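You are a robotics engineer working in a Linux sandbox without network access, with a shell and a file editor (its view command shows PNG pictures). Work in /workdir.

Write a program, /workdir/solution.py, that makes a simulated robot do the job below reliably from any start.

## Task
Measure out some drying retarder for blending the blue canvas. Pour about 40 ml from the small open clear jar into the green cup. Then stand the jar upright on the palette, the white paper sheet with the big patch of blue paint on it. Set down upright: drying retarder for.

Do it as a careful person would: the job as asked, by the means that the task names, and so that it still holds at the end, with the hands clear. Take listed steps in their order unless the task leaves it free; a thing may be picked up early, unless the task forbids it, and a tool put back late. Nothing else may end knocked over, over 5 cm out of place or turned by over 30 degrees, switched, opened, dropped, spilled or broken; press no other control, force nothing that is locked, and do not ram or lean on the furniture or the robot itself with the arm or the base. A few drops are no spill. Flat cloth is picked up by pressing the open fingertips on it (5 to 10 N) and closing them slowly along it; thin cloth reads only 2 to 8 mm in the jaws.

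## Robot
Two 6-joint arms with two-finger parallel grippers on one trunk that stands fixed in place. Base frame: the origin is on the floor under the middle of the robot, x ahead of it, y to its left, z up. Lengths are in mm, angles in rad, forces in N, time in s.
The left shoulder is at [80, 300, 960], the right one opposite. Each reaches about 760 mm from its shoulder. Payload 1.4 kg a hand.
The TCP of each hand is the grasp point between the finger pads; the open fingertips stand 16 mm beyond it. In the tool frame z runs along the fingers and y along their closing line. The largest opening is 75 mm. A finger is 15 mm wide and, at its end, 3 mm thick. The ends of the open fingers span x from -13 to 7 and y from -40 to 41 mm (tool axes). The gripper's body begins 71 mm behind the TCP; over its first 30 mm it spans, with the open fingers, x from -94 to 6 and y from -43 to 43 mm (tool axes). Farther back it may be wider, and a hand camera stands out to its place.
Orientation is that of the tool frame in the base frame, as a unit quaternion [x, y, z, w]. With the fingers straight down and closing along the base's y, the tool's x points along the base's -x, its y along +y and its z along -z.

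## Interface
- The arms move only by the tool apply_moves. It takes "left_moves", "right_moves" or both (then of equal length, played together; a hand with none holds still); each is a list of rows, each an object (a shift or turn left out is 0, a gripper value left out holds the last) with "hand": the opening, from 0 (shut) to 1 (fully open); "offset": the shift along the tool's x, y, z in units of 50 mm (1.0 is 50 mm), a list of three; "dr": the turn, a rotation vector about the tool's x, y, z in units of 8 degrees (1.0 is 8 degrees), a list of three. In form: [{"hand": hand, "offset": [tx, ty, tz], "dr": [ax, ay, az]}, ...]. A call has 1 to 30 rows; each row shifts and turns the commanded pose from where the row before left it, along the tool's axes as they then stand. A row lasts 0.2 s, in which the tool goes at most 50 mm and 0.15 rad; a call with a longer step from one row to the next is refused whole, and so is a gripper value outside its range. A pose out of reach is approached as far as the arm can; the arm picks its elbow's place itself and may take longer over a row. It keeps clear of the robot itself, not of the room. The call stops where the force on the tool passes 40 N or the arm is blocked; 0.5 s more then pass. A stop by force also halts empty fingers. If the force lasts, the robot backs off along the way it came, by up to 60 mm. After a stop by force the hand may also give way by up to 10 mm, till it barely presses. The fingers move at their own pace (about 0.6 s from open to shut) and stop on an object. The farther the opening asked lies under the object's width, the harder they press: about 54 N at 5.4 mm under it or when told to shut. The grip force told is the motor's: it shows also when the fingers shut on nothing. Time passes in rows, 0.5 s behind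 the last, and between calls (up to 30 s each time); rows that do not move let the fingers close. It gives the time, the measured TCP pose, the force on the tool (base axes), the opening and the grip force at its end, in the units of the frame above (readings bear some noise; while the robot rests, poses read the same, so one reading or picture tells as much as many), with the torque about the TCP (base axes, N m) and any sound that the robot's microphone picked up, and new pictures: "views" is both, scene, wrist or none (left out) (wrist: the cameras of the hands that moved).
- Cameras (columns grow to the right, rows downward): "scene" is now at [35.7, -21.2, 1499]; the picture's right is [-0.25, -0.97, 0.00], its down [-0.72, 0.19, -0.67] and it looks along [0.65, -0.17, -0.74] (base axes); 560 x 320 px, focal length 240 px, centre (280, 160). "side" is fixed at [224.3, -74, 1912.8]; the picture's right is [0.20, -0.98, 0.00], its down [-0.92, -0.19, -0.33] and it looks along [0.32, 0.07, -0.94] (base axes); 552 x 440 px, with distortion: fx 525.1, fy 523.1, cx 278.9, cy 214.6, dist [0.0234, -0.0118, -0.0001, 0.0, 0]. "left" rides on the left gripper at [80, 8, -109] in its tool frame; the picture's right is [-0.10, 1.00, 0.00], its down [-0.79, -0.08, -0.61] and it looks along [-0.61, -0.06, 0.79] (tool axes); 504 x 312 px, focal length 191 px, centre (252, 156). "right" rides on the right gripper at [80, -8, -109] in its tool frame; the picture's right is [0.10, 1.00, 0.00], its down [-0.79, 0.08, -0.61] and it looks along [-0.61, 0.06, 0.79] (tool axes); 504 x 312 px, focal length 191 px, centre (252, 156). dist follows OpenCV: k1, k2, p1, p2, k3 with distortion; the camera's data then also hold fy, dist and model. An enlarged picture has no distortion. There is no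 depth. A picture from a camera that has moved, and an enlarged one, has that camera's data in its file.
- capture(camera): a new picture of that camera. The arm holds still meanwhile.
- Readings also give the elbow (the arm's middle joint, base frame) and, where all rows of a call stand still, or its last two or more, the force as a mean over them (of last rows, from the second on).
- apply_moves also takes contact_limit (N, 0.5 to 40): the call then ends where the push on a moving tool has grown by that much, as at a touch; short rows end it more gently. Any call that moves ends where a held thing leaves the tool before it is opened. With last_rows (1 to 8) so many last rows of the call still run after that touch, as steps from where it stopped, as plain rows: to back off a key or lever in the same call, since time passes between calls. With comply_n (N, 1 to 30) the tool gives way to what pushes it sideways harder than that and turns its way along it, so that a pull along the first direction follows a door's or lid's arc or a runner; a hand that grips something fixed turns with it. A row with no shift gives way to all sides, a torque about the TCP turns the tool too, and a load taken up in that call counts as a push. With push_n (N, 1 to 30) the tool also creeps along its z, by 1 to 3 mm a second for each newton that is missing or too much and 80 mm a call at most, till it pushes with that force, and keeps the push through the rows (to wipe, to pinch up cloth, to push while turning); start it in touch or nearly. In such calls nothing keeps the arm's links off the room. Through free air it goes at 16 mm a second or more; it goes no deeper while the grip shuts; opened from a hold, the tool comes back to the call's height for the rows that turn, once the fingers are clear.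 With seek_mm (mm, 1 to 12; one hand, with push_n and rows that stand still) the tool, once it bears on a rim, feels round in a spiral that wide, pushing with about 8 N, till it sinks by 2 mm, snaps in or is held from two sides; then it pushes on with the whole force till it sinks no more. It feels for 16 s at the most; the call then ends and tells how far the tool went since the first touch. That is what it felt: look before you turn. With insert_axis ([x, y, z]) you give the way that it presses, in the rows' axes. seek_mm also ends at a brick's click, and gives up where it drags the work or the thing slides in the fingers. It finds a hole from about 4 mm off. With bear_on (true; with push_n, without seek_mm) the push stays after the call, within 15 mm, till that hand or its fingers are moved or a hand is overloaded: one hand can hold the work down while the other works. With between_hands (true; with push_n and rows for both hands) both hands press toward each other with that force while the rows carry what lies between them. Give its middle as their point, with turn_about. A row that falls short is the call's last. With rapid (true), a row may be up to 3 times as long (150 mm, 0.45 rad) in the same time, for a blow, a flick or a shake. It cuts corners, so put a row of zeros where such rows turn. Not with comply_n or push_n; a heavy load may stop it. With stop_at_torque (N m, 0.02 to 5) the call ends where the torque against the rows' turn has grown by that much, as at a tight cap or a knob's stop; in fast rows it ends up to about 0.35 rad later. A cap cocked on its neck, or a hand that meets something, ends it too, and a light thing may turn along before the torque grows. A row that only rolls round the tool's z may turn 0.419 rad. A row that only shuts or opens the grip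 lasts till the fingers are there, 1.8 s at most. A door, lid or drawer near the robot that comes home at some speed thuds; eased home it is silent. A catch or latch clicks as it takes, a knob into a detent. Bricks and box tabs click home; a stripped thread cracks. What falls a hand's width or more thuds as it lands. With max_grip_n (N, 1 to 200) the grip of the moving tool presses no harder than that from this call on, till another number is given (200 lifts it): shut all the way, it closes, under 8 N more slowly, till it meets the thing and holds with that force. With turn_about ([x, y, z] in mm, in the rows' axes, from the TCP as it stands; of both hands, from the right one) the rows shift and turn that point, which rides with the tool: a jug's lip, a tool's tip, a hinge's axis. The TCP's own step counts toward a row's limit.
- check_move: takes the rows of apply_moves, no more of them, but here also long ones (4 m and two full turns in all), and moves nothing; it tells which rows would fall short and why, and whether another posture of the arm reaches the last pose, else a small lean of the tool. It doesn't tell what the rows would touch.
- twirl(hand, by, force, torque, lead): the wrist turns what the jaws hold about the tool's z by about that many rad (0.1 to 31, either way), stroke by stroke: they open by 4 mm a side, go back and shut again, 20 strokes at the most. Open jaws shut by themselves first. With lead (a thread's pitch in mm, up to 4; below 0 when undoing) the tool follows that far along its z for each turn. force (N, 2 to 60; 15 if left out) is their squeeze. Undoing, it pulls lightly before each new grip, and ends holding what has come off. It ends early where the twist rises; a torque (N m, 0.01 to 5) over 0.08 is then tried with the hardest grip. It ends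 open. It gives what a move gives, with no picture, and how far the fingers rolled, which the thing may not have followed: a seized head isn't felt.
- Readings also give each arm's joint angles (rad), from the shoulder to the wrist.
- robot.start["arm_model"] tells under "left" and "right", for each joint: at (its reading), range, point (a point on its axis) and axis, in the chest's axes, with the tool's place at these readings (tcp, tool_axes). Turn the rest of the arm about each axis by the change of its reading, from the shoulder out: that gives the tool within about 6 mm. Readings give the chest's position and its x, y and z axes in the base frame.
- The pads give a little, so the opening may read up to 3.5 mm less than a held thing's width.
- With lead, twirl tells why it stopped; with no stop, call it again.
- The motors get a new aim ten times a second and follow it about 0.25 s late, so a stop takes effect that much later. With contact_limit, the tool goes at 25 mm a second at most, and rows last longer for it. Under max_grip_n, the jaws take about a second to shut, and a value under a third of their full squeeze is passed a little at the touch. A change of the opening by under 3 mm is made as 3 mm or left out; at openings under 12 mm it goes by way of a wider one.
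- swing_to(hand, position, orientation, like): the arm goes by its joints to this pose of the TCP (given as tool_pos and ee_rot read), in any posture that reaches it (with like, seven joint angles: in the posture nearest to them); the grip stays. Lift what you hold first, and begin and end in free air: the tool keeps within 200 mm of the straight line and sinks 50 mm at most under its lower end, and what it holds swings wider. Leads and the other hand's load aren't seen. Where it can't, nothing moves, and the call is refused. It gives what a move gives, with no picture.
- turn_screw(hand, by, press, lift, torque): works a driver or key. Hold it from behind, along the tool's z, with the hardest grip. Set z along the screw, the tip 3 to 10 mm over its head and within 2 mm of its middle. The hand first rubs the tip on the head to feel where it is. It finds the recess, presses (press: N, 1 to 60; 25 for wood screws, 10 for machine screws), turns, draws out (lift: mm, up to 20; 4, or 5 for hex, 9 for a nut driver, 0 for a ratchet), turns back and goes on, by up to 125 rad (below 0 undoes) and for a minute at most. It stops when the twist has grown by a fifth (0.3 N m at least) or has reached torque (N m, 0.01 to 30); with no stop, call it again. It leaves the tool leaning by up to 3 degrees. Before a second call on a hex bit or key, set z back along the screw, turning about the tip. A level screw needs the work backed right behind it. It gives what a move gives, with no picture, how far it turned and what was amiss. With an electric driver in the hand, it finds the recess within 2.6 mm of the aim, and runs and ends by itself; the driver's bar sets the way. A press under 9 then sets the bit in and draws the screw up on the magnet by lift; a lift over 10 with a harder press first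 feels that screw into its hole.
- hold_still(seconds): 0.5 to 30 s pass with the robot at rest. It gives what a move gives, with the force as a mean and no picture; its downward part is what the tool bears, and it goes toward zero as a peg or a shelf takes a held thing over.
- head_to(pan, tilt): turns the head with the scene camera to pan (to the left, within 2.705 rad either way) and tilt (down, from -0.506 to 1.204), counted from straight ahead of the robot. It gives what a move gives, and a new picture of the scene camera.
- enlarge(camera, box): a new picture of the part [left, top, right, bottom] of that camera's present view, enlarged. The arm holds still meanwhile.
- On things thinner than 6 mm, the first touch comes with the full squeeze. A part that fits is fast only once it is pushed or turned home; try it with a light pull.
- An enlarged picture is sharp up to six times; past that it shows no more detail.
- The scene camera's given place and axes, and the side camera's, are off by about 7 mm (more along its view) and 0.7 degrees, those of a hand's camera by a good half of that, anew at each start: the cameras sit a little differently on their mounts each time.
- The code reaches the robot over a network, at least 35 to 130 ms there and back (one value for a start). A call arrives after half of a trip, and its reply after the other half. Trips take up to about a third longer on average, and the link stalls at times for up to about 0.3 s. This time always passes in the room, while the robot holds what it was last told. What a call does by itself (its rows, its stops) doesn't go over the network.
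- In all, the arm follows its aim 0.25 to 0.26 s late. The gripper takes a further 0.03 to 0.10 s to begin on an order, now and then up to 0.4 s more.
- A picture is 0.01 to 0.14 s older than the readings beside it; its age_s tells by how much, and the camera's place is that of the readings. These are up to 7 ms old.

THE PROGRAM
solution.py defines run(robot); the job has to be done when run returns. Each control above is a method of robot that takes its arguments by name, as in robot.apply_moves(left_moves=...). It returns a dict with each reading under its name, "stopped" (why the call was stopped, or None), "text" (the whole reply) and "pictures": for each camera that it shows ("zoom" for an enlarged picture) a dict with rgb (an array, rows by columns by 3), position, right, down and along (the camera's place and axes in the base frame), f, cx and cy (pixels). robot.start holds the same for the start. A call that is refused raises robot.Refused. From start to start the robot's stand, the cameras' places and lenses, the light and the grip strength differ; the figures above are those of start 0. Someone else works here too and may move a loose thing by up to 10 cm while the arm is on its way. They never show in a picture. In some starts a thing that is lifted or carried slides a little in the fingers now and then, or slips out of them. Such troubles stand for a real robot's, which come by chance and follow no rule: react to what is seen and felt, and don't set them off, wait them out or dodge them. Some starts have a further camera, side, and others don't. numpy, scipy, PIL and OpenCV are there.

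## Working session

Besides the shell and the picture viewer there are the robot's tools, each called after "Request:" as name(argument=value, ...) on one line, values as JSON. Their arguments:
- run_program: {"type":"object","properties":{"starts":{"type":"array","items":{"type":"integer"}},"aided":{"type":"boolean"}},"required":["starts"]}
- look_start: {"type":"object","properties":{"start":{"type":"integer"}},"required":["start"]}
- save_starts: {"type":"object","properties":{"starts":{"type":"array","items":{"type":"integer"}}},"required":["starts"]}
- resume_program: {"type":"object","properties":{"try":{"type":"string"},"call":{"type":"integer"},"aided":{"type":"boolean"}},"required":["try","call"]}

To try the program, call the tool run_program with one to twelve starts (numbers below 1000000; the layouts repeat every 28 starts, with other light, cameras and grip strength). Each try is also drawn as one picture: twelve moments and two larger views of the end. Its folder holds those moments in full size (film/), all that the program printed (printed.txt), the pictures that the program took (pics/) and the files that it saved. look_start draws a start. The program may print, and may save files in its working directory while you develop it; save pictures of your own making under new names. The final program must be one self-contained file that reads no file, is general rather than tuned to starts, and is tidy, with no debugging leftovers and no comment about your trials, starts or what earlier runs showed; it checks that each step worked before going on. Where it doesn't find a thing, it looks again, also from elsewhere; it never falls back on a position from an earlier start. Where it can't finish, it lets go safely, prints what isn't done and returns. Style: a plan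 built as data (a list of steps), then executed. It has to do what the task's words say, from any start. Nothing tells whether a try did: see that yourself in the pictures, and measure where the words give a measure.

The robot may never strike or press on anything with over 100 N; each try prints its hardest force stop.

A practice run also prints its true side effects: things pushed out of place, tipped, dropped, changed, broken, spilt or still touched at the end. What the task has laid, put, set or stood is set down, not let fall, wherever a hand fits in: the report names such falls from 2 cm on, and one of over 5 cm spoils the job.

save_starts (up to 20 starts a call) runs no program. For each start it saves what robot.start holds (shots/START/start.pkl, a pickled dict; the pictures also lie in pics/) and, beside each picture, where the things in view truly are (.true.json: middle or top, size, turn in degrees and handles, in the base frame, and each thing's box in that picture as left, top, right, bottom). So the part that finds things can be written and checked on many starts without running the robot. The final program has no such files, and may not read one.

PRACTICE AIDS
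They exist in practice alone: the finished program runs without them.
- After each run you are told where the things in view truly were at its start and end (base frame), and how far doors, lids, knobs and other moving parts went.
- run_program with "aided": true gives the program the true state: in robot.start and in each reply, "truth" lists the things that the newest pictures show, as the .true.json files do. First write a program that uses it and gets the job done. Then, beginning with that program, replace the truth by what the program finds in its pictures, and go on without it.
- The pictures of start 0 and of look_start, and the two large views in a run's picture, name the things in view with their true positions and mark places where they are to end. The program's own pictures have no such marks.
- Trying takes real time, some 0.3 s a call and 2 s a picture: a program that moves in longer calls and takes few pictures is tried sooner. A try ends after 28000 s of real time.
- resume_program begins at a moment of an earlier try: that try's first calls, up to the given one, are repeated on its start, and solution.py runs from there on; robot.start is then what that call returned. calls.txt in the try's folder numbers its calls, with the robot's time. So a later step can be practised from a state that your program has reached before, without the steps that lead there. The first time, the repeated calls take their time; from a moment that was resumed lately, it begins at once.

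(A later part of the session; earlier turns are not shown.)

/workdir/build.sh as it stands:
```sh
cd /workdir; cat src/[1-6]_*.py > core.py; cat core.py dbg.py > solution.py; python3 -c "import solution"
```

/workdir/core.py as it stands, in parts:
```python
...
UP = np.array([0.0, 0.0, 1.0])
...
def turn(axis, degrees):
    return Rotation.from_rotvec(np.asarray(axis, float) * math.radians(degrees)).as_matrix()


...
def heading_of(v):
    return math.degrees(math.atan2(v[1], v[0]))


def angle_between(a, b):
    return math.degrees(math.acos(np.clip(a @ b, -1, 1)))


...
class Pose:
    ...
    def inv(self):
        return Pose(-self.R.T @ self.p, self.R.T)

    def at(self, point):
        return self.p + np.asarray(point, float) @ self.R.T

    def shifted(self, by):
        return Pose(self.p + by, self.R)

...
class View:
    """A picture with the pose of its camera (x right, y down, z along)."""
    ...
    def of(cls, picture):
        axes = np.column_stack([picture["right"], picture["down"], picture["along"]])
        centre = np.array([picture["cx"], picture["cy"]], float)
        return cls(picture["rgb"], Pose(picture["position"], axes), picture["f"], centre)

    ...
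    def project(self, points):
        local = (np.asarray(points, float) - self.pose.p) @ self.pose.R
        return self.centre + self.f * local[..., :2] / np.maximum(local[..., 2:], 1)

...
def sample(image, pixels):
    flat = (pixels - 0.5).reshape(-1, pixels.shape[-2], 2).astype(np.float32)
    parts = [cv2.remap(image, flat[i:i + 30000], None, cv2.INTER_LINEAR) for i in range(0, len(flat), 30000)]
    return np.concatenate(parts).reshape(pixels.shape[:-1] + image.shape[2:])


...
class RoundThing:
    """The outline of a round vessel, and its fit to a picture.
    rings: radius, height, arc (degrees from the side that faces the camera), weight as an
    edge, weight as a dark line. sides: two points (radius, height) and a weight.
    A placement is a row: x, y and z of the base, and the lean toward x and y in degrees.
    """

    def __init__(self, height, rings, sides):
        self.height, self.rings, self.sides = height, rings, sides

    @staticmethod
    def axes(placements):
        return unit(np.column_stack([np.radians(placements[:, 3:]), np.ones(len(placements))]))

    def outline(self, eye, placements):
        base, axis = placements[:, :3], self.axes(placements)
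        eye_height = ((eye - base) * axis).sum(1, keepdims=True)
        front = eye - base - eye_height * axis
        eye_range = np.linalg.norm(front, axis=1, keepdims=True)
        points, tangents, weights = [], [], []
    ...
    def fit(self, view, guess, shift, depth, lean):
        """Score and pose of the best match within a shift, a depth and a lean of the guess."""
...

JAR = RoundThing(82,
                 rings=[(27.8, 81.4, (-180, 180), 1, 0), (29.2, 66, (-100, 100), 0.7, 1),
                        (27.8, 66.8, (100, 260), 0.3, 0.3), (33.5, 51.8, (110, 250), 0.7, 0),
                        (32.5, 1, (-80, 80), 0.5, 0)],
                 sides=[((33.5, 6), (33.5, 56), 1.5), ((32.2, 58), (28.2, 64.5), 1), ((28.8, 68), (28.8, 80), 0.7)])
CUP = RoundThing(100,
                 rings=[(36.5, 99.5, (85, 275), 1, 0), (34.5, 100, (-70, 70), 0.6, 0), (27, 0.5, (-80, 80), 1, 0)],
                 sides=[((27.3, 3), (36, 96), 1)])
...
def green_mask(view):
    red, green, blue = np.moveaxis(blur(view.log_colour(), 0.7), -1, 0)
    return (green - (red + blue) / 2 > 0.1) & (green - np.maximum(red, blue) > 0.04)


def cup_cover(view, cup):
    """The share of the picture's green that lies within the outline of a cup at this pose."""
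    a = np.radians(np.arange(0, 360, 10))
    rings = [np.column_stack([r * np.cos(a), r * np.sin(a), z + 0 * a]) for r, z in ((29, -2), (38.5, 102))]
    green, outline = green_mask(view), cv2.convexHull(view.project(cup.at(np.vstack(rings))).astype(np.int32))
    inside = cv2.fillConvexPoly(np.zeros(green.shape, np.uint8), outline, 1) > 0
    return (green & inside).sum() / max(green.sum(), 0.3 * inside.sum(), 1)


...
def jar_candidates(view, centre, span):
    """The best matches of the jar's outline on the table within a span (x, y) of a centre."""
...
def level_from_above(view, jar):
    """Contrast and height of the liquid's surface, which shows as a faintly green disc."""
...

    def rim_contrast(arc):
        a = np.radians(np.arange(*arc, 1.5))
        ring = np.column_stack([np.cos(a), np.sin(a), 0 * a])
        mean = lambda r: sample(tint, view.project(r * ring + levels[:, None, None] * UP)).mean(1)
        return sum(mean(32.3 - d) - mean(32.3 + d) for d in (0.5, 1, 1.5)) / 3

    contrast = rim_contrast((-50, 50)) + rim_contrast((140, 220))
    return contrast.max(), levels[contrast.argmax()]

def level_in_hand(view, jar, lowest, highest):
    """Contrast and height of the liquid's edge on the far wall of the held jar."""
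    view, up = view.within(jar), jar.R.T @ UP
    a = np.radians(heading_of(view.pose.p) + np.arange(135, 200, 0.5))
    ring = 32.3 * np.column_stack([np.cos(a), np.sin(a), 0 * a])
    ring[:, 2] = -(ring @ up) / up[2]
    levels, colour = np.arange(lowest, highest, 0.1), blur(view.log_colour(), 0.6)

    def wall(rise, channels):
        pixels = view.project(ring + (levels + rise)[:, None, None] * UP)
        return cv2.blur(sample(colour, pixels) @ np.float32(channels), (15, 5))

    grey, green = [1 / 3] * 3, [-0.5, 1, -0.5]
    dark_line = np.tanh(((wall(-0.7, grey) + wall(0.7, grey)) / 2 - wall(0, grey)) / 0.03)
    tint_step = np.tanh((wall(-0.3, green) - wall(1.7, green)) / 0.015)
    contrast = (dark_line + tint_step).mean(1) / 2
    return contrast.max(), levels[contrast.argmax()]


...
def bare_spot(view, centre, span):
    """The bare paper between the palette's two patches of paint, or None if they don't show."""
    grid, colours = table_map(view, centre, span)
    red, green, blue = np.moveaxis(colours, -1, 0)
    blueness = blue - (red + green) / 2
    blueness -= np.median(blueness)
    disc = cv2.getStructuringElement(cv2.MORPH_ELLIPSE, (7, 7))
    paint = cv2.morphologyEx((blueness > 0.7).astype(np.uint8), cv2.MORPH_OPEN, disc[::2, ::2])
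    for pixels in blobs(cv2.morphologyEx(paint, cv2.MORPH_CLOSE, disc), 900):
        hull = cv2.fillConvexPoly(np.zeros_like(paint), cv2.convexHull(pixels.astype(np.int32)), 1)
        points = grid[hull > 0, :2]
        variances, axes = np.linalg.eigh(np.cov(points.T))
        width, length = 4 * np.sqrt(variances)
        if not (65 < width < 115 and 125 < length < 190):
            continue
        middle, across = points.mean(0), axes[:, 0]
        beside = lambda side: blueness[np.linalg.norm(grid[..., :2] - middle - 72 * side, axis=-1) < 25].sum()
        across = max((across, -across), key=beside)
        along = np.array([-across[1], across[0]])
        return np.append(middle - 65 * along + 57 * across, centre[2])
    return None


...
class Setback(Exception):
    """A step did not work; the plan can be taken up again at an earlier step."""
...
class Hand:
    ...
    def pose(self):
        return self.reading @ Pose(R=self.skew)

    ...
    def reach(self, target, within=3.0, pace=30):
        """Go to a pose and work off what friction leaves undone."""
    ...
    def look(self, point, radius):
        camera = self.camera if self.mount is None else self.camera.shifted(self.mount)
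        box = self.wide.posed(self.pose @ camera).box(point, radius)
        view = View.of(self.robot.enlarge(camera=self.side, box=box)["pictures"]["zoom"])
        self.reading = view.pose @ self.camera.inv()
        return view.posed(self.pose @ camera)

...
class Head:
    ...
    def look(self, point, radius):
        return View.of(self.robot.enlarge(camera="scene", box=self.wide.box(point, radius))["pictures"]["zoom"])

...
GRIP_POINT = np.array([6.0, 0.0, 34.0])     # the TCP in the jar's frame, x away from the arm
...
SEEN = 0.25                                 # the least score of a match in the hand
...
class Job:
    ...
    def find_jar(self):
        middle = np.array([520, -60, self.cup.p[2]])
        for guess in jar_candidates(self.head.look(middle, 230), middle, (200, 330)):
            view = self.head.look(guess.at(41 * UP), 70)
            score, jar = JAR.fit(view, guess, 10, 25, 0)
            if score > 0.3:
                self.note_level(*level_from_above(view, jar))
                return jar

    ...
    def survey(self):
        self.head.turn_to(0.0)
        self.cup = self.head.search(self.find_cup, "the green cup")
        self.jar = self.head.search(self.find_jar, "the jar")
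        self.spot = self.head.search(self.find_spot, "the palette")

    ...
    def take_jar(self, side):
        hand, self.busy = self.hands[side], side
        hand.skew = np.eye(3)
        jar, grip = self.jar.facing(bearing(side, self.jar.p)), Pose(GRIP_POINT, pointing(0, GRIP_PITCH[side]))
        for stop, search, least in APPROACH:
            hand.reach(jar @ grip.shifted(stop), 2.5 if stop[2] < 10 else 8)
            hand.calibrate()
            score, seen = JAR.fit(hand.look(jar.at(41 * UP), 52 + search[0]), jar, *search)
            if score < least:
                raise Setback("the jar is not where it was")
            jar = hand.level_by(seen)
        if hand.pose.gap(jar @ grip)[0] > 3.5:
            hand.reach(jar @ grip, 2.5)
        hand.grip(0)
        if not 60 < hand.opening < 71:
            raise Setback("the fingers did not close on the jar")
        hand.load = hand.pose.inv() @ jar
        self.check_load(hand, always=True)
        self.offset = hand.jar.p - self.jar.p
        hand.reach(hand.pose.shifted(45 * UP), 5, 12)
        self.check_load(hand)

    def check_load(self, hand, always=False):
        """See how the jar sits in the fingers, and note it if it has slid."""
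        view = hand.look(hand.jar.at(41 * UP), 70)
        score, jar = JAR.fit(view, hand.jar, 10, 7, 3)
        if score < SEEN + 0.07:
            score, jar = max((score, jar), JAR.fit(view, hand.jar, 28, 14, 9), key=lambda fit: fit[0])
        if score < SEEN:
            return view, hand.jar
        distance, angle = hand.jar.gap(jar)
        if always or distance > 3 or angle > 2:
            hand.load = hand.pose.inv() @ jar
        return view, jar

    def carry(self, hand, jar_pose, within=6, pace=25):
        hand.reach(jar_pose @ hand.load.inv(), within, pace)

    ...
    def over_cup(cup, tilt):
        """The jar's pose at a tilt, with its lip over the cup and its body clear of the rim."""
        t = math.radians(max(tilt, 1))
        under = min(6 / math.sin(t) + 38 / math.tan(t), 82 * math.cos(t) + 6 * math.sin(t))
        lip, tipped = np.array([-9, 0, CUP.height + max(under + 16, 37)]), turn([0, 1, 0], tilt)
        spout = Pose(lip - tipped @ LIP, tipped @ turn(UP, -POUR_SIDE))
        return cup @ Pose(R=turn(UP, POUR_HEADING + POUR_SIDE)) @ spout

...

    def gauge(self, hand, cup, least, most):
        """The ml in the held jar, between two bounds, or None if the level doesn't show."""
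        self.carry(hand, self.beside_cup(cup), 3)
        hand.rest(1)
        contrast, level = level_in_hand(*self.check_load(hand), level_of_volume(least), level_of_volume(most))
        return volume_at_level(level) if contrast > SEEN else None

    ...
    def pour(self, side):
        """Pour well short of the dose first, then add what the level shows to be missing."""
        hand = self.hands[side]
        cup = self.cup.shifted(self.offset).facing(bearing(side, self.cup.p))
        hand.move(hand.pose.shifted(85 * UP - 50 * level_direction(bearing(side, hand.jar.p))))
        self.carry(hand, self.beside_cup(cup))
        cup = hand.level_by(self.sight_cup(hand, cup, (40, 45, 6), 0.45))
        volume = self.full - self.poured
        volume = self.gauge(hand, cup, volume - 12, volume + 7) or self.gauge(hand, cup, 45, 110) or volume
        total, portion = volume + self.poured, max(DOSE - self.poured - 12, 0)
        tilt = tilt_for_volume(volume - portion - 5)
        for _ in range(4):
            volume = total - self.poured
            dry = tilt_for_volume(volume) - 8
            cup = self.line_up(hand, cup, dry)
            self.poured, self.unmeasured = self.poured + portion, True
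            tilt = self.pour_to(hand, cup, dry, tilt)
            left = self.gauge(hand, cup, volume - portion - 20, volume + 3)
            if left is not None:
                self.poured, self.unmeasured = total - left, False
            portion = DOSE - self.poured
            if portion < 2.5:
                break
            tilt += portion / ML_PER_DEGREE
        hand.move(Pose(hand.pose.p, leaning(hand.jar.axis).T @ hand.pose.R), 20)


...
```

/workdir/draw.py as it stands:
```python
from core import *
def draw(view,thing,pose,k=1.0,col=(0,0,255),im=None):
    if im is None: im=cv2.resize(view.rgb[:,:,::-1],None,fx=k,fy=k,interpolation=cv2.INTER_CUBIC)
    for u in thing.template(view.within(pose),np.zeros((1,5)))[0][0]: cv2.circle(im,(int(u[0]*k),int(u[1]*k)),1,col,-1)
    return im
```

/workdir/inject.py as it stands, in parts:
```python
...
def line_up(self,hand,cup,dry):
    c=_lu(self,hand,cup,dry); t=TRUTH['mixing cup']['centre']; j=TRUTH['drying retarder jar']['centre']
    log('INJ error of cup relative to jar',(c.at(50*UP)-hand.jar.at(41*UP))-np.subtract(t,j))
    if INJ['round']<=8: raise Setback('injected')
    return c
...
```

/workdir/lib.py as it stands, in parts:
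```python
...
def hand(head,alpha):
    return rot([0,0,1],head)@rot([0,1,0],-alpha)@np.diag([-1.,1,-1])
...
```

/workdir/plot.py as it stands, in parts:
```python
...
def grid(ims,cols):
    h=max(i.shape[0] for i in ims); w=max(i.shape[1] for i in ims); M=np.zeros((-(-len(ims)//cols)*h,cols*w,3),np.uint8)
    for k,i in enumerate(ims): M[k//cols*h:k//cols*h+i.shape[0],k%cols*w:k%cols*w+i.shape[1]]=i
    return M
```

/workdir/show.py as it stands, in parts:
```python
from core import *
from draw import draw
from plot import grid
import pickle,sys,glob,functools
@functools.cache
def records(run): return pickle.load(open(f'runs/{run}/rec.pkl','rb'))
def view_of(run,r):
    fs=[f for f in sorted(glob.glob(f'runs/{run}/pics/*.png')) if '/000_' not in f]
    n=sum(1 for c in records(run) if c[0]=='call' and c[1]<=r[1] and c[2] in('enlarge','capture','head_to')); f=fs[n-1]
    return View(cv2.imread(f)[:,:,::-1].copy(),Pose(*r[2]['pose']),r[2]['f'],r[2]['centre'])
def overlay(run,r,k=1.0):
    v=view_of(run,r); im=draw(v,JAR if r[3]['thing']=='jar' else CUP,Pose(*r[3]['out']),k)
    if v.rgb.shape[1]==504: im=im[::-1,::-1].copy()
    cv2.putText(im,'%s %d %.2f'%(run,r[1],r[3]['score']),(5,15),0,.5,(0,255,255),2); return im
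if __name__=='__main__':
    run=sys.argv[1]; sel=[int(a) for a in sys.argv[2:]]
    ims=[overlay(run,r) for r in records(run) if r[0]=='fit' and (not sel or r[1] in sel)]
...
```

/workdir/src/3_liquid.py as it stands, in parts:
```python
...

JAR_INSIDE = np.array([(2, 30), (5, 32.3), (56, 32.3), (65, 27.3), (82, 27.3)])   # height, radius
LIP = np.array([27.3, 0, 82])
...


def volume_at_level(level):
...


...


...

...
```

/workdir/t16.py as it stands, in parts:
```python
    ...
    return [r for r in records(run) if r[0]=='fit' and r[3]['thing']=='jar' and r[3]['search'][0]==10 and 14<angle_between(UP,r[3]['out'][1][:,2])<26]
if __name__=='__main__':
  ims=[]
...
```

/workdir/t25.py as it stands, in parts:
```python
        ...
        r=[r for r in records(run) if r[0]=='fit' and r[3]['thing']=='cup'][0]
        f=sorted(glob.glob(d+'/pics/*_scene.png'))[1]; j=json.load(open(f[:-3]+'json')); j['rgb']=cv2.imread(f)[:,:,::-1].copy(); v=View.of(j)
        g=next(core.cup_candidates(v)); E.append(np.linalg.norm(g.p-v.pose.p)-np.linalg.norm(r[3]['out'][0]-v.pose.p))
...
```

Request:
run_program(starts=[14,3,17], aided=true)

```text
start 14: the program ran to its end; ended at 529 s after 397 calls; force stops 0; side effects: none; picture: runs/018_start14/film.png
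truly, at the start (base frame, mm): drying retarder jar middle [493.0, -69.0, 901.0], turned 82.0 degrees; mixing cup middle [530.0, 250.0, 910.0], turned 90.0 degrees; palette sheet middle [595.0, -274.0, 862.0], its own corners [[773.0, -312.0, 860.0], [572.0, -93.0, 860.0], [426.0, -237.0, 896.0], [618.0, -454.0, 860.0]], 100% lying open; blue flat brush middle [440.0, 239.0, 866.0], turned -94.0 degrees; reading glasses middle [473.0, 359.0, 876.0], turned 139.0 degrees; glasses right arm middle [477.0, 371.0, 865.0], turned to 0.0 degrees (shut 0.0, open 87.0); glasses left arm middle [491.0, 371.0, 865.0], turned to -0.0 degrees (shut 0.0, open 77.0); blue flat brush bristles middle [433.0, 134.0, 864.0], turned to 0.3 degrees (shut 0.0, open 55.0); drying retarder jar lid middle [565.0, -469.0, 867.0], turned 90.0 degrees; clear dust cap middle [662.0, -420.0, 876.0], turned 90.0 degrees; rinse water tub middle [645.0, 381.0, 919.0], turned 147.0 degrees; titanium white tube cap middle [725.0, -436.0, 880.0], turned 78.0 degrees; titanium white paint tube middle [707.0, -498.0, 871.0], turned 78.0 degrees
truly, at the end (base frame, mm): drying retarder jar middle [549.0, -253.0, 901.0], turned 59.0 degrees; mixing cup middle [530.0, 250.0, 910.0], turned 90.0 degrees; palette sheet middle [595.0, -274.0, 862.0], its own corners [[773.0, -312.0, 860.0], [572.0, -93.0, 860.0], [426.0, -237.0, 897.0], [618.0, -454.0, 860.0]], 100% lying open; reading glasses middle [473.0, 359.0, 876.0], turned 139.0 degrees; glasses right arm middle [477.0, 371.0, 865.0], turned to 0.0 degrees (shut 0.0, open 87.0); glasses left arm middle [491.0, 371.0, 865.0], turned to -0.0 degrees (shut 0.0, open 77.0); drying retarder jar lid middle [565.0, -469.0, 867.0], turned 90.0 degrees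; blue flat brush middle [440.0, 239.0, 866.0], turned -94.0 degrees; rinse water tub middle [645.0, 381.0, 919.0], turned 147.0 degrees; clear dust cap middle [662.0, -420.0, 876.0], turned 90.0 degrees; blue flat brush bristles middle [433.0, 134.0, 864.0], turned to 0.3 degrees (shut 0.0, open 55.0); titanium white paint tube middle [707.0, -498.0, 871.0], turned 78.0 degrees; titanium white tube cap middle [725.0, -436.0, 880.0], turned 78.0 degrees
truly, parts that move: glasses right arm turns from 0 (shut) to 87 (open) degrees: 0 at the start, 0 to 0 on the way, 0 at the end; glasses left arm turns from 0 (shut) to 77 (open) degrees: -0 at the start, -0 to -0 on the way, -0 at the end; blue flat brush bristles turns from 0 (shut) to 55 (open) degrees: 0.3 at the start, 0.3 to 0.3 on the way, 0.3 at the end; mist bottle button slides from 0 (shut) to 6 (open) mm: -0 at the start, -0 to -0 on the way, -0 at the end
Setback: the cup is not where it was.
Setback: the jar is not where it was.
Setback: the jar is not where it was.
Setback: the cup is not where it was.
Setback: injected.
Setback: injected.
Setback: the cup is not where it was.
Done: 40 ml are in the green cup and the jar stands on the palette.

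start 3: the program ran to its end; ended at 532 s after 392 calls; force stops 0; side effects: none; picture: runs/018_start3/film.png
truly, at the start (base frame, mm): drying retarder jar middle [543.0, -119.0, 901.0], turned 82.0 degrees; mixing cup middle [580.0, 200.0, 910.0], turned 90.0 degrees; palette sheet middle [645.0, -324.0, 862.0], its own corners [[823.0, -362.0, 860.0], [622.0, -143.0, 860.0], [476.0, -287.0, 896.0], [668.0, -504.0, 860.0]], 100% lying open; reading glasses middle [523.0, 309.0, 876.0], turned 139.0 degrees; glasses right arm middle [527.0, 321.0, 865.0], turned to 0.0 degrees (shut 0.0, open 87.0); glasses left arm middle [541.0, 321.0, 865.0], turned to -0.0 degrees (shut 0.0, open 77.0); blue flat brush middle [490.0, 189.0, 866.0], turned -94.0 degrees; blue flat brush bristles middle [483.0, 84.0, 864.0], turned to 0.3 degrees (shut 0.0, open 55.0); rinse water tub middle [695.0, 331.0, 919.0], turned 147.0 degrees; drying retarder jar lid middle [615.0, -519.0, 867.0], turned 90.0 degrees; clear dust cap middle [712.0, -470.0, 876.0], turned 90.0 degrees; titanium white tube cap middle [775.0, -486.0, 880.0], turned 78.0 degrees; titanium white paint tube middle [757.0, -548.0, 871.0], turned 78.0 degrees; mist bottle middle [836.0, 242.0, 897.0], turned -20.0 degrees; mist bottle pump head middle [836.0, 242.0, 907.0], turned -20.0 degrees; mist bottle button middle [836.0, 242.0, 957.0], slid to -0.0 (shut 0.0, open 6.0)
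truly, at the end (base frame, mm): drying retarder jar middle [593.0, -315.0, 901.0], turned 64.0 degrees; mixing cup middle [579.0, 200.0, 910.0], turned 89.0 degrees; palette sheet middle [646.0, -324.0, 862.0], its own corners [[823.0, -362.0, 860.0], [622.0, -143.0, 860.0], [477.0, -287.0, 898.0], [668.0, -504.0, 860.0]], 100% lying open; reading glasses middle [523.0, 309.0, 876.0], turned 139.0 degrees; glasses right arm middle [527.0, 321.0, 865.0], turned to 0.0 degrees (shut 0.0, open 87.0); glasses left arm middle [541.0, 321.0, 865.0], turned to -0.0 degrees (shut 0.0, open 77.0); drying retarder jar lid middle [615.0, -519.0, 867.0], turned 90.0 degrees; blue flat brush middle [490.0, 189.0, 866.0], turned -94.0 degrees; rinse water tub middle [695.0, 331.0, 919.0], turned 147.0 degrees; clear dust cap middle [712.0, -470.0, 876.0], turned 90.0 degrees; blue flat brush bristles middle [483.0, 84.0, 864.0], turned to 0.3 degrees (shut 0.0, open 55.0)
truly, parts that move: glasses right arm turns from 0 (shut) to 87 (open) degrees: 0 at the start, 0 to 0 on the way, 0 at the end; glasses left arm turns from 0 (shut) to 77 (open) degrees: -0 at the start, -0 to -0 on the way, -0 at the end; blue flat brush bristles turns from 0 (shut) to 55 (open) degrees: 0.3 at the start, 0.3 to 0.3 on the way, 0.3 at the end; mist bottle button slides from 0 (shut) to 6 (open) mm: -0 at the start, -0 to -0 on the way, -0 at the end
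Setback: the cup is not where it was.
Setback: the jar is not where it was.
Setback: the jar is not where it was.
Setback: the cup is not where it was.
Setback: injected.
Setback: the cup is not where it was.
Setback: injected.
Done: 40 ml are in the green cup and the jar stands on the palette.

start 17: the program ran to its end; ended at 627 s after 460 calls; force stops 0; side effects: none; picture: runs/018_start17/film.png
truly, at the start (base frame, mm): drying retarder jar middle [493.0, -19.0, 901.0], turned 82.0 degrees; mixing cup middle [530.0, 300.0, 910.0], turned 90.0 degrees; palette sheet middle [595.0, -224.0, 862.0], its own corners [[773.0, -262.0, 860.0], [572.0, -43.0, 860.0], [426.0, -187.0, 896.0], [618.0, -404.0, 860.0]], 100% lying open; blue flat brush middle [440.0, 289.0, 866.0], turned -94.0 degrees; blue flat brush bristles middle [433.0, 184.0, 864.0], turned to 0.3 degrees (shut 0.0, open 55.0); reading glasses middle [473.0, 409.0, 876.0], turned 139.0 degrees; drying retarder jar lid middle [565.0, -419.0, 867.0], turned 90.0 degrees; glasses right arm middle [477.0, 421.0, 865.0], turned to 0.0 degrees (shut 0.0, open 87.0); glasses left arm middle [491.0, 421.0, 865.0], turned to -0.0 degrees (shut 0.0, open 77.0); clear dust cap middle [662.0, -370.0, 876.0], turned 90.0 degrees; titanium white tube cap middle [725.0, -386.0, 880.0], turned 78.0 degrees; titanium white paint tube middle [707.0, -448.0, 871.0], turned 78.0 degrees; rinse water tub middle [645.0, 431.0, 919.0], turned 147.0 degrees
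truly, at the end (base frame, mm): drying retarder jar middle [558.0, -207.0, 901.0], turned 66.0 degrees; mixing cup middle [530.0, 300.0, 910.0], turned 90.0 degrees; palette sheet middle [595.0, -224.0, 862.0], its own corners [[773.0, -262.0, 860.0], [572.0, -43.0, 860.0], [427.0, -187.0, 897.0], [618.0, -404.0, 860.0]], 100% lying open; reading glasses middle [473.0, 409.0, 876.0], turned 139.0 degrees; glasses right arm middle [477.0, 421.0, 865.0], turned to 0.0 degrees (shut 0.0, open 87.0); glasses left arm middle [491.0, 421.0, 865.0], turned to -0.0 degrees (shut 0.0, open 77.0); blue flat brush middle [440.0, 289.0, 866.0], turned -94.0 degrees; drying retarder jar lid middle [565.0, -419.0, 867.0], turned 90.0 degrees; rinse water tub middle [645.0, 431.0, 919.0], turned 147.0 degrees; blue flat brush bristles middle [433.0, 184.0, 864.0], turned to 0.3 degrees (shut 0.0, open 55.0); clear dust cap middle [662.0, -370.0, 876.0], turned 90.0 degrees; titanium white paint tube middle [707.0, -448.0, 871.0], turned 78.0 degrees; titanium white tube cap middle [725.0, -386.0, 880.0], turned 78.0 degrees
truly, parts that move: blue flat brush bristles turns from 0 (shut) to 55 (open) degrees: 0.3 at the start, 0.3 to 0.3 on the way, 0.3 at the end; glasses right arm turns from 0 (shut) to 87 (open) degrees: 0 at the start, 0 to 0 on the way, 0 at the end; glasses left arm turns from 0 (shut) to 77 (open) degrees: -0 at the start, -0 to -0 on the way, -0 at the end; mist bottle button slides from 0 (shut) to 6 (open) mm: -0 at the start, -0 to -0 on the way, -0 at the end
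Setback: the jar is not where it was.
Setback: injected.
Setback: injected.
Setback: injected.
Setback: injected.
Setback: injected.
Setback: injected.
Done: 42 ml are in the green cup and the jar stands on the palette.
```

```bash
cd /workdir && sh build.sh; for s in 14 3 17; do echo == $s; grep -E "INJ|moved|fit cup \((40|15)|\(42|\(20, 24|level_in|\|" runs/018_start$s/log.txt | cut -c1-110 | awk '{$1=$1};1' | sed -E 's/level_in_hand/h/;s/fit //;s/error of cup relative to jar/ERR/;s/\[[^]]*\]$//;s/, [0-9]+, [0-9]\)/)/' | tr '\n' ';'; echo; grep -h "INJ error" runs/018_start$s/log.txt | cut -d'[' -f2 | tr '\n' ' '; echo; done
```

```text
== 14
10 INJ relay;12 jar (42) 0.42 [ 5.8 -10.7 -9.6] ;14 jar (20) 0.46 [-0.6 -2.8 -0.1] ;40 INJ jar ;40 INJ cup ;42 jar (42) 0.44 [-17.9 -8.1 -10.4] ;44 jar (20) 0.48 [ 5.5 3.5 -0.8] ;65 cup (40) 0.30 [ 29.1 -42.4 12. ] ;77 INJ put back ([446.0, 1.0, 901.0], 0);81 INJ jar ;81 INJ cup ;83 jar (42) 0.16 [ -8.3 -15.2 6.8] ;91 INJ jar ;91 INJ cup ;93 jar (42) 0.28 [ 42.7 -40.7 -3.2] ;101 INJ cup ;103 jar (42) 0.46 [ 17.6 -5.5 -11.5] ;105 jar (20) 0.48 [-4.6 -0.6 1.7] ;126 cup (40) 0.20 [ 41. -44.8 20. ] ;137 INJ put back ([448.0, -2.0, 901.0], 0);141 INJ cup ;143 jar (42) 0.46 [12.8 -7.8 -8.9] ;146 jar (20) 0.49 [ 4.5 3.1 -1.3] ;166 cup (40) 0.65 [12.6 38.6 -1.1] ;169 h 0.73 82.7;173 cup (15) 0.41 [ 0.7 -0.5 0.6] ;175 INJ ERR ;187 INJ put back ([448.0, -4.0, 901.0], 0);191 INJ cup ;193 jar (42) 0.47 [13.2 -7.5 -9.6] ;196 jar (20) 0.48 [ 3.5 3.1 -0.9] ;215 cup (40) 0.55 [-26.9 25.4 2.5] ;219 h 0.63 83.0;224 cup (15) 0.42 [0.3 1.2 1.1] ;226 INJ ERR ;238 INJ put back ([447.0, -6.0, 901.0], 0);242 INJ cup ;244 jar (42) 0.46 [12.8 -7.5 -9.5] ;247 jar (20) 0.48 [ 0.1 1.9 -0.3] ;264 cup (40) 0.29 [-32.7 -4. -13.6] ;277 INJ put back ([448.0, -7.0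, 901.0], 0);283 jar (42) 0.46 [13.7 -8. -9. ] ;286 jar (20) 0.48 [ 3.3 3.4 -1.4] ;306 cup (40) 0.64 [-5.1 6. -0.8] ;311 h 0.65 82.4;316 cup (15) 0.43 [-1. -1.6 3.1] ;318 INJ ERR ;330 h 0.55 57.3;334 cup (15) 0.42 [-1.7 0.7 -1. ] ;335 INJ ERR ;347 h 0.64 42.0;364 jar (42) 0.42 [ 3.9 -11.5 -9.9] ;366 jar (20) 0.49 [-0.2 -2.5 -0.7] ;
-4.6 -1.5 -0.4] -3.2 -1.3  0.4] -5.2 -1.6  1. ] -4.1 -1.4  0.2] 
== 3
10 INJ relay;12 jar (42) 0.44 [-4.4 -7.9 -6.1] ;14 jar (20) 0.46 [-1.3 -1.9 1.2] ;42 INJ jar ;42 INJ cup ;44 jar (42) 0.41 [ 38.8 -54.6 27.7] ;46 jar (20) 0.44 [-6.9 -1.5 2.6] ;67 cup (40) 0.38 [-38.8 25.4 -8.9] ;79 INJ put back ([503.0, -51.0, 901.0], 0);83 INJ jar ;83 INJ cup ;85 jar (42) 0.24 [-39.9 29. 20. ] ;93 INJ jar ;93 INJ cup ;95 jar (42) 0.20 [-29.3 -4.5 50.5] ;103 INJ cup ;105 jar (42) 0.46 [19.1 -9.7 26.2] ;107 jar (20) 0.45 [-1.4 -0.1 1. ] ;124 cup (40) 0.31 [ 50.1 62.1 -34.2] ;136 INJ put back ([505.0, -55.0, 901.0], 0);140 INJ cup ;142 jar (42) 0.46 [19. -8.8 25.4] ;144 jar (20) 0.45 [-1. -0. 1.2] ;163 cup (40) 0.66 [39.1 35. -4.9] ;167 h 0.57 82.0;171 cup (15) 0.45 [ 3.7 5.7 -1.6] ;174 INJ ERR ;186 INJ put back ([506.0, -56.0, 901.0], 0);190 INJ cup ;192 jar (42) 0.45 [19.8 -9.1 25. ] ;194 jar (20) 0.45 [-1.1 0.7 1.8] ;211 cup (40) 0.20 [ -8.1 -36.4 44.3] ;223 INJ put back ([507.0, -58.0, 901.0], 0);227 INJ cup ;229 jar (42) 0.44 [ 19.1 -10. 26.2] ;231 jar (20) 0.46 [-3. 0.2 2.5] ;248 cup (40) 0.63 [-19.6 -24.6 -9.3] ;253 h 0.63 82.0;258 cup (15) 0.44 [2.4 1.5 2. ] ;259 INJ ERR ;273 INJ put back ([508.0, -58.0, 901.0], 0);279 jar (42) 0.45 [18.9 -9.2 25.8] ;281 jar (20) 0.46 [-1.4 0.5 0.5] ;300 cup (40) 0.64 [-3.9 6.5 -9.2] ;305 h 0.58 82.0;310 cup (15) 0.45 [ 4. 2.4 -1.8] ;311 INJ ERR ;322 h 0.57 57.3;326 cup (15) 0.43 [ 0.9 -0.6 2.1] ;330 INJ ERR ;343 h 0.62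 41.7;361 jar (42) 0.45 [-8.8 -9.2 -5.1] ;363 jar (20) 0.51 [-1.2 -1.9 1.1] ;
 2.9 -2.9 -0.4]  2.1 -3.8  0.9]  3.  -3.4 -1.8]  1.5 -1.1  0.1] 
== 17
10 INJ relay;12 jar (42) 0.46 [9.5 8.9 7. ] ;14 jar (20) 0.53 [-1.1 0.3 0.9] ;44 INJ jar ;44 INJ cup ;46 jar (42) 0.20 [ 33. -3.4 -19.2] ;54 INJ jar ;54 INJ cup ;56 jar (42) 0.43 [-22.3 21.3 -15.1] ;58 jar (20) 0.47 [6.3 2.3 0.5] ;75 cup (40) 0.62 [-22.9 4.6 5.9] ;79 h 0.37 102.0;85 cup (15) 0.51 [-3.3 -0.4 5.6] ;87 INJ ERR ;99 INJ put back ([450.0, 50.0, 901.0], 0);103 INJ jar ;103 INJ cup ;105 jar (42) 0.46 [-11. 26.4 -17.5] ;108 jar (20) 0.46 [6.5 1.5 0.3] ;125 cup (40) 0.58 [-41.1 -19.1 6.1] ;128 h 0.37 101.4;134 cup (15) 0.52 [-4.9 0.1 5.3] ;136 INJ ERR ;148 INJ put back ([452.0, 47.0, 901.0], 0);152 INJ cup ;154 jar (42) 0.46 [ -6.5 -7.1 -13.8] ;156 jar (20) 0.48 [-0.5 1.3 0.8] ;172 cup (40) 0.66 [36.9 -3.4 7.5] ;176 h 0.31 101.7;182 cup (15) 0.51 [-4.8 -3. 6.4] ;184 INJ ERR ;196 INJ put back ([455.0, 44.0, 901.0], 0);200 INJ cup ;202 jar (42) 0.46 [ -5.9 -6.9 -14.3] ;204 jar (20) 0.48 [2.8 2.5 0.1] ;221 cup (40) 0.52 [ -4.3 -41.5 4.3] ;225 h 0.44 99.4;231 cup (15) 0.48 [-8.2 -0.5 6.2] ;232 INJ ERR ;246 INJ put back ([457.0, 41.0, 901.0], 0);250 INJ cup ;252 jar (42) 0.45 [ -5.8 -5.8 -14.4] ;254 jar (20) 0.48 [-0.7 1. 0.2] ;270 cup (40) 0.65 [ 21.6 -32.4 2.3] ;274 h 0.34 98.8;280 cup (15) 0.49 [-8. -2.2 5.8] ;281 INJ ERR ;293 INJ put back ([460.0, 39.0, 901.0], 0);297 INJ cup ;299 jar (42) 0.48 [ -6.8 -7.6 -12.9] ;302 jar (20) 0.46 [ 3.9 2.6 -0.1] ;318 cup (40) 0.58 [-23.3 16.7 6.2] ;323 h 0.38 101.7;329 cup (15) 0.49 [-3. -2.6 6.5] ;330 INJ ERR ;342 INJ put back ([464.0, 37.0, 901.0], 0);348 jar (42) 0.45 [ -6.4 -7.8 -12.5] ;350 jar (20) 0.47 [-0.9 1.9 0.8] ;366 cup (40) 0.64 [0.8 4.1 5.6] ;370 h 0.34 101.0;376 cup (15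) 0.48 [-2.7 -2.1 5.4] ;378 INJ ERR ;390 h 0.62 75.3;396 cup (15) 0.49 [-7.6 0.6 2. ] ;398 INJ ERR ;410 h 0.55 59.1;428 jar (42) 0.51 [ 8.6 10.7 9.1] ;430 jar (20) 0.53 [ 0.6 -0.1 1.8] ;
-7.7  0.1 -0.3] -7.3 -0.2  0.1] -7.3  0.2  1. ] -7.5 -1.   1.8] -7.  -0.5  1. ] -7.  -1.3  0.9] -5.6  1.1 -0.8] -7.  -0.5 -0. ] 
```

```bash
cd /workdir && for s in 14 3 17; do grep level_from runs/018_start$s/log.txt | awk '{printf "%s ", $4}'; echo; done; python3 - <<'EOF'
from show import *
np.set_printoptions(precision=1,suppress=True,linewidth=200)
for run in ('018_start3','014_start2'):
    last=None
    for r in records(run):
        if r[0]=='fit':
            t=r[4]['mixing cup']; k=(t['centre'],t['yaw'],t['tilt'])
            if k!=last: print(run,n if last else 0,'..',r[1],k)
            last=k; n=r[1]
# clearance between the jar's outside and the cup's rim, from the readings
def clear(run):
    R=records(run); out=[]; cup=None
    for r in R:
        if r[0]=='fit' and r[3]['thing']=='cup' and r[3]['search'][0]==15 and r[3]['score']>.3: cup=Pose(*r[3]['out']); top=cup.at(100*UP)
        if r[0]=='cmd' and r[6] is not None and cup is not None and r[2]=='left':
            jar=Pose(*r[4])@Pose(R=r[5])@Pose(*r[6]); a=np.radians(np.arange(0,360,5)); rim=jar.inv().at(top+36.5*np.c_[np.cos(a),np.sin(a),0*a])
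            rad=np.hypot(rim[:,0],rim[:,1])-np.interp(rim[:,2],(0,56,65,82),(33.5,33.5,29,29)); ax=np.maximum(-rim[:,2],rim[:,2]-82)
            d=np.hypot(np.maximum(rad,0),np.maximum(ax,0)).min()
            if d<17: out.append('%d:%.0f@%.0f'%(r[1],d,angle_between(UP,jar.axis)))
    print(run,*out)
for run in ('018_start3','018_start17','015_start8','015_start11','015_start12'): clear(run)
EOF
```

```text
84.2 83.9 84.2 83.9 84.2 83.6 83.9 83.9 83.6 43.2 165.8 
83.2 83.2 82.9 82.6 82.6 82.9 83.2 83.6 82.9 42.9 165.8 
102.6 103.2 103.5 102.9 103.5 103.2 102.6 102.2 103.2 61.6 167.5 
018_start3 0 .. 8 ([580.0, 200.0, 910.0], 90.0, 0)
018_start3 316 .. 322 ([580.0, 200.0, 910.0], 89.0, 0)
018_start3 337 .. 343 ([579.0, 200.0, 910.0], 89.0, 0)
014_start2 0 .. 8 ([530.0, 250.0, 910.0], 90.0, 0)
014_start2 47 .. 52 ([530.0, 250.0, 910.0], 89.0, 0)
014_start2 65 .. 70 ([530.0, 251.0, 910.0], 89.0, 0)
018_start3 172:15@58 255:13@20 307:12@20 317:6@22 327:14@65 328:12@64 329:15@64 338:8@21
018_start17 86:14@53 129:17@19 130:3@20 131:11@20 135:15@53 177:10@19 178:2@20 179:12@20 183:12@53 226:12@19 227:0@20 228:9@20 275:12@19 276:0@20 277:8@20 325:0@20 326:11@20 330:16@53 371:14@20 372:3@20 373:14@20 377:15@54 385:8@22 391:13@20 392:10@20 397:14@60 398:16@60 405:6@21
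015_start8 62:16@55 67:9@22 77:17@62 81:10@21
015_start11 66:8@22 77:16@61 78:16@61 82:9@22
015_start12 42:14@55 48:6@22 54:17@22 58:15@61 63:7@22
```

```bash
cd /workdir && python3 - <<'EOF'
def edit(path,pairs):
    s=open(path).read()
    for a,b in pairs:
        assert a in s,a; s=s.replace(a,b)
    open(path,'w').write(s)
edit('src/5_job.py',[
("""        lip, tipped = np.array([-9, 0, CUP.height + max(under + 16, 37)]), turn([0, 1, 0], tilt)
""","""        clearance = np.interp(tilt, (20, 45, 70), (38, 28, 18))
        lip, tipped = np.array([-9, 0, CUP.height + max(under + clearance, 37)]), turn([0, 1, 0], tilt)
"""),
("""        middle = np.array([520, -60, self.cup.p[2]])
        for guess in jar_candidates(self.head.look(middle, 230), middle, (200, 330)):""",
"""        middle = np.array([530, -70, self.cup.p[2]])
        for guess in jar_candidates(self.head.look(middle, 240), middle, (210, 380)):"""),
("""        hand.reach(hand.pose.shifted(45 * UP), 5, 12)
        self.check_load(hand)
""","""        hand.reach(hand.pose.shifted(45 * UP), 5, 12)
        self.check_load(hand)
        self.check_grip(hand)

    @staticmethod
    def check_grip(hand):
        if np.linalg.norm(hand.load.inv().p - GRIP_POINT) > 15:
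            raise Setback("the jar has slid too far in the fingers")
"""),
("""    def check_load(self, hand, always=False):""","""    @staticmethod
    def check_load(hand, always=False):"""),
("""    def carry(self, hand, jar_pose""","""    @staticmethod
    def carry(hand, jar_pose"""),
("""    def gauge(self, hand, cup, least, most):""","""    def gauge(self, hand, cup, least, most, sure=SEEN):"""),
("if contrast > SEEN else None","if contrast > sure else None"),
("self.gauge(hand, cup, 45, 110) or volume","self.gauge(hand, cup, 45, 110, 0.4) or volume"),
("""            volume = total - self.poured
""","""            self.check_grip(hand)
            volume = total - self.poured
"""),
])
edit('src/2_vision.py',[
("sum(mean(32.3 - d) - mean(32.3 + d)","sum(mean(JAR_BORE - d) - mean(JAR_BORE + d)"),
("ring = 32.3 * np","ring = JAR_BORE * np"),
("JAR = RoundThing(82,","JAR_BORE = 32.3     # the inner radius of the jar's body\nJAR = RoundThing(82,"),
("""    def rim_contrast(arc):
        a = np.radians(np.arange(*arc, 1.5))
        ring = np.column_stack([np.cos(a), np.sin(a), 0 * a])
        mean = lambda r: sample(tint, view.project(r * ring + levels[:, None, None] * UP)).mean(1)
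        return sum(mean(JAR_BORE - d) - mean(JAR_BORE + d) for d in (0.5, 1, 1.5)) / 3

    contrast = rim_contrast((-50, 50)) + rim_contrast((140, 220))
""","""    def along(radius, arc):
        return sample(tint, view.project(circle(radius, *arc, 1.5) + levels[:, None, None] * UP)).mean(1)

    contrast = sum(along(JAR_BORE - d, arc) - along(JAR_BORE + d, arc)
                   for d in (0.5, 1, 1.5) for arc in ((-50, 50), (140, 220))) / 3
"""),
("""    a = np.radians(heading_of(view.pose.p) + np.arange(135, 200, 0.5))
    ring = JAR_BORE * np.column_stack([np.cos(a), np.sin(a), 0 * a])
""","""    front = heading_of(view.pose.p)
    ring = circle(JAR_BORE, front + 135, front + 200, 0.5)
"""),
("""    a = np.radians(np.arange(0, 360, 10))
    rings = [np.column_stack([r * np.cos(a), r * np.sin(a), z + 0 * a]) for r, z in ((29, -2), (38.5, 102))]
    green, outline = green_mask(view), cv2.convexHull(view.project(cup.at(np.vstack(rings))).astype(np.int32))
""","""    rings = np.vstack([circle(r, 0, 360, 10) + z * UP for r, z in ((29, -2), (38.5, 102))])
    green, outline = green_mask(view), cv2.convexHull(view.project(cup.at(rings)).astype(np.int32))
"""),
("""        beside = lambda side: blueness[np.linalg.norm(grid[..., :2] - middle - 72 * side, axis=-1) < 25].sum()
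        across = max((across, -across), key=beside)
""","""        across = max((across, -across),
                     key=lambda side: blueness[np.linalg.norm(grid[..., :2] - middle - 72 * side, axis=-1) < 25].sum())
"""),
])
edit('src/3_liquid.py',[("(5, 32.3), (56, 32.3)","(5, JAR_BORE), (56, JAR_BORE)")])
edit('src/1_geometry.py',[("def angle_between","""def circle(radius, first, last, step):
    \"\"\"Points of a level arc around the origin, between two headings.\"\"\"
    a = np.radians(np.arange(first, last, step))
    return radius * np.column_stack([np.cos(a), np.sin(a), 0 * a])


def angle_between""")])
EOF
sh build.sh; cp core.py solution.py; cat > verify.py <<'EOF'
"""Independent check from a try's saved head pictures: jar volume at each survey."""
from core import *
import json,glob,sys
def load(f):
    j=json.load(open(f[:-3]+'json')); j['rgb']=cv2.imread(f)[:,:,::-1].copy(); return View.of(j)
def volumes(run):
    fs=[f for f in sorted(glob.glob(f'runs/{run}/pics/*.png'),key=lambda f:int(f.split('/')[-1].split('_')[0])) if '/000_' not in f]; out=[]
    for i,f in enumerate(fs):
        if f.endswith('_scene.png') and i+3<len(fs):
            v=load(fs[i+3])
            if v.pose.p[2]<1400: continue
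            ray=v.ray(np.array(v.rgb.shape[1::-1])/2); g=Pose(v.pose.p+ray*(901-v.pose.p[2])/ray[2]-41*UP)
            sc,j=JAR.fit(v,g,10,30,0); c,z=level_from_above(v,j); out.append((sc,c,volume_at_level(z)))
    return out
if __name__=='__main__':
    for run in sys.argv[1:]:
        o=volumes(run); vs=[x[2] for x in o[:-1]]
        print(run,'vol',' '.join('%.1f'%x for x in vs),'=> poured %.1f'%(vs[0]-vs[-1]),'| scores',' '.join('%.2f'%x[0] for x in o),'|',open(f'runs/{run}/printed.txt').read().strip().replace('\n',' ')[:0])
EOF
python3 verify.py 015_start9 015_start11; python3 - <<'EOF'
from verify import *
for run in ('015_start9','018_start3','015_start10'):
    fs=[f for f in sorted(glob.glob(f'runs/{run}/pics/*.png')) if '/000_' not in f]; i=[k for k,f in enumerate(fs) if f.endswith('_scene.png')][0]
    v=load(fs[i+1]); ray=v.ray(np.array(v.rgb.shape[1::-1])/2); g=Pose(v.pose.p+ray*(910-v.pose.p[2])/ray[2]-50*UP)
    print('jar model on the cup %.2f'%JAR.fit(v,g,20,25,0)[0])
EOF
python3 -m pyflakes solution.py 2>&1 | head; wc solution.py; awk 'length>120' solution.py
```

```text
015_start9 vol 87.2 47.8 => poured 39.3 | scores 0.46 0.46 0.52 | 
015_start11 vol 98.3 99.0 60.3 => poured 38.0 | scores 0.47 0.50 0.50 0.53 | 
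jar model on the cup 0.19
jar model on the cup 0.20
jar model on the cup 0.18
python3.13: No module named pyflakes
  899  4658 39245 solution.py
```

```bash
cd /workdir && wc -l src/*.py && grep -E "^\s*(def|class) " solution.py | awk '{print $2}' | cut -d'(' -f1 | sort | uniq -d; grep -nE "open\(|pickle|truth|print\(" solution.py
```

```text
   94 src/1_geometry.py
  313 src/2_vision.py
   29 src/3_liquid.py
  137 src/4_robot.py
  272 src/5_job.py
   54 src/6_plan.py
  899 total
__init__
look
880:            print(f"Setback: {setback}.")
889:    print(f"Stopped, as {trouble}. Not done: {'; '.join(to_do) or 'the last check'}.")
899:        print(f"Done: {job.poured:.0f} ml are in the green cup and the jar stands on the palette.")
```

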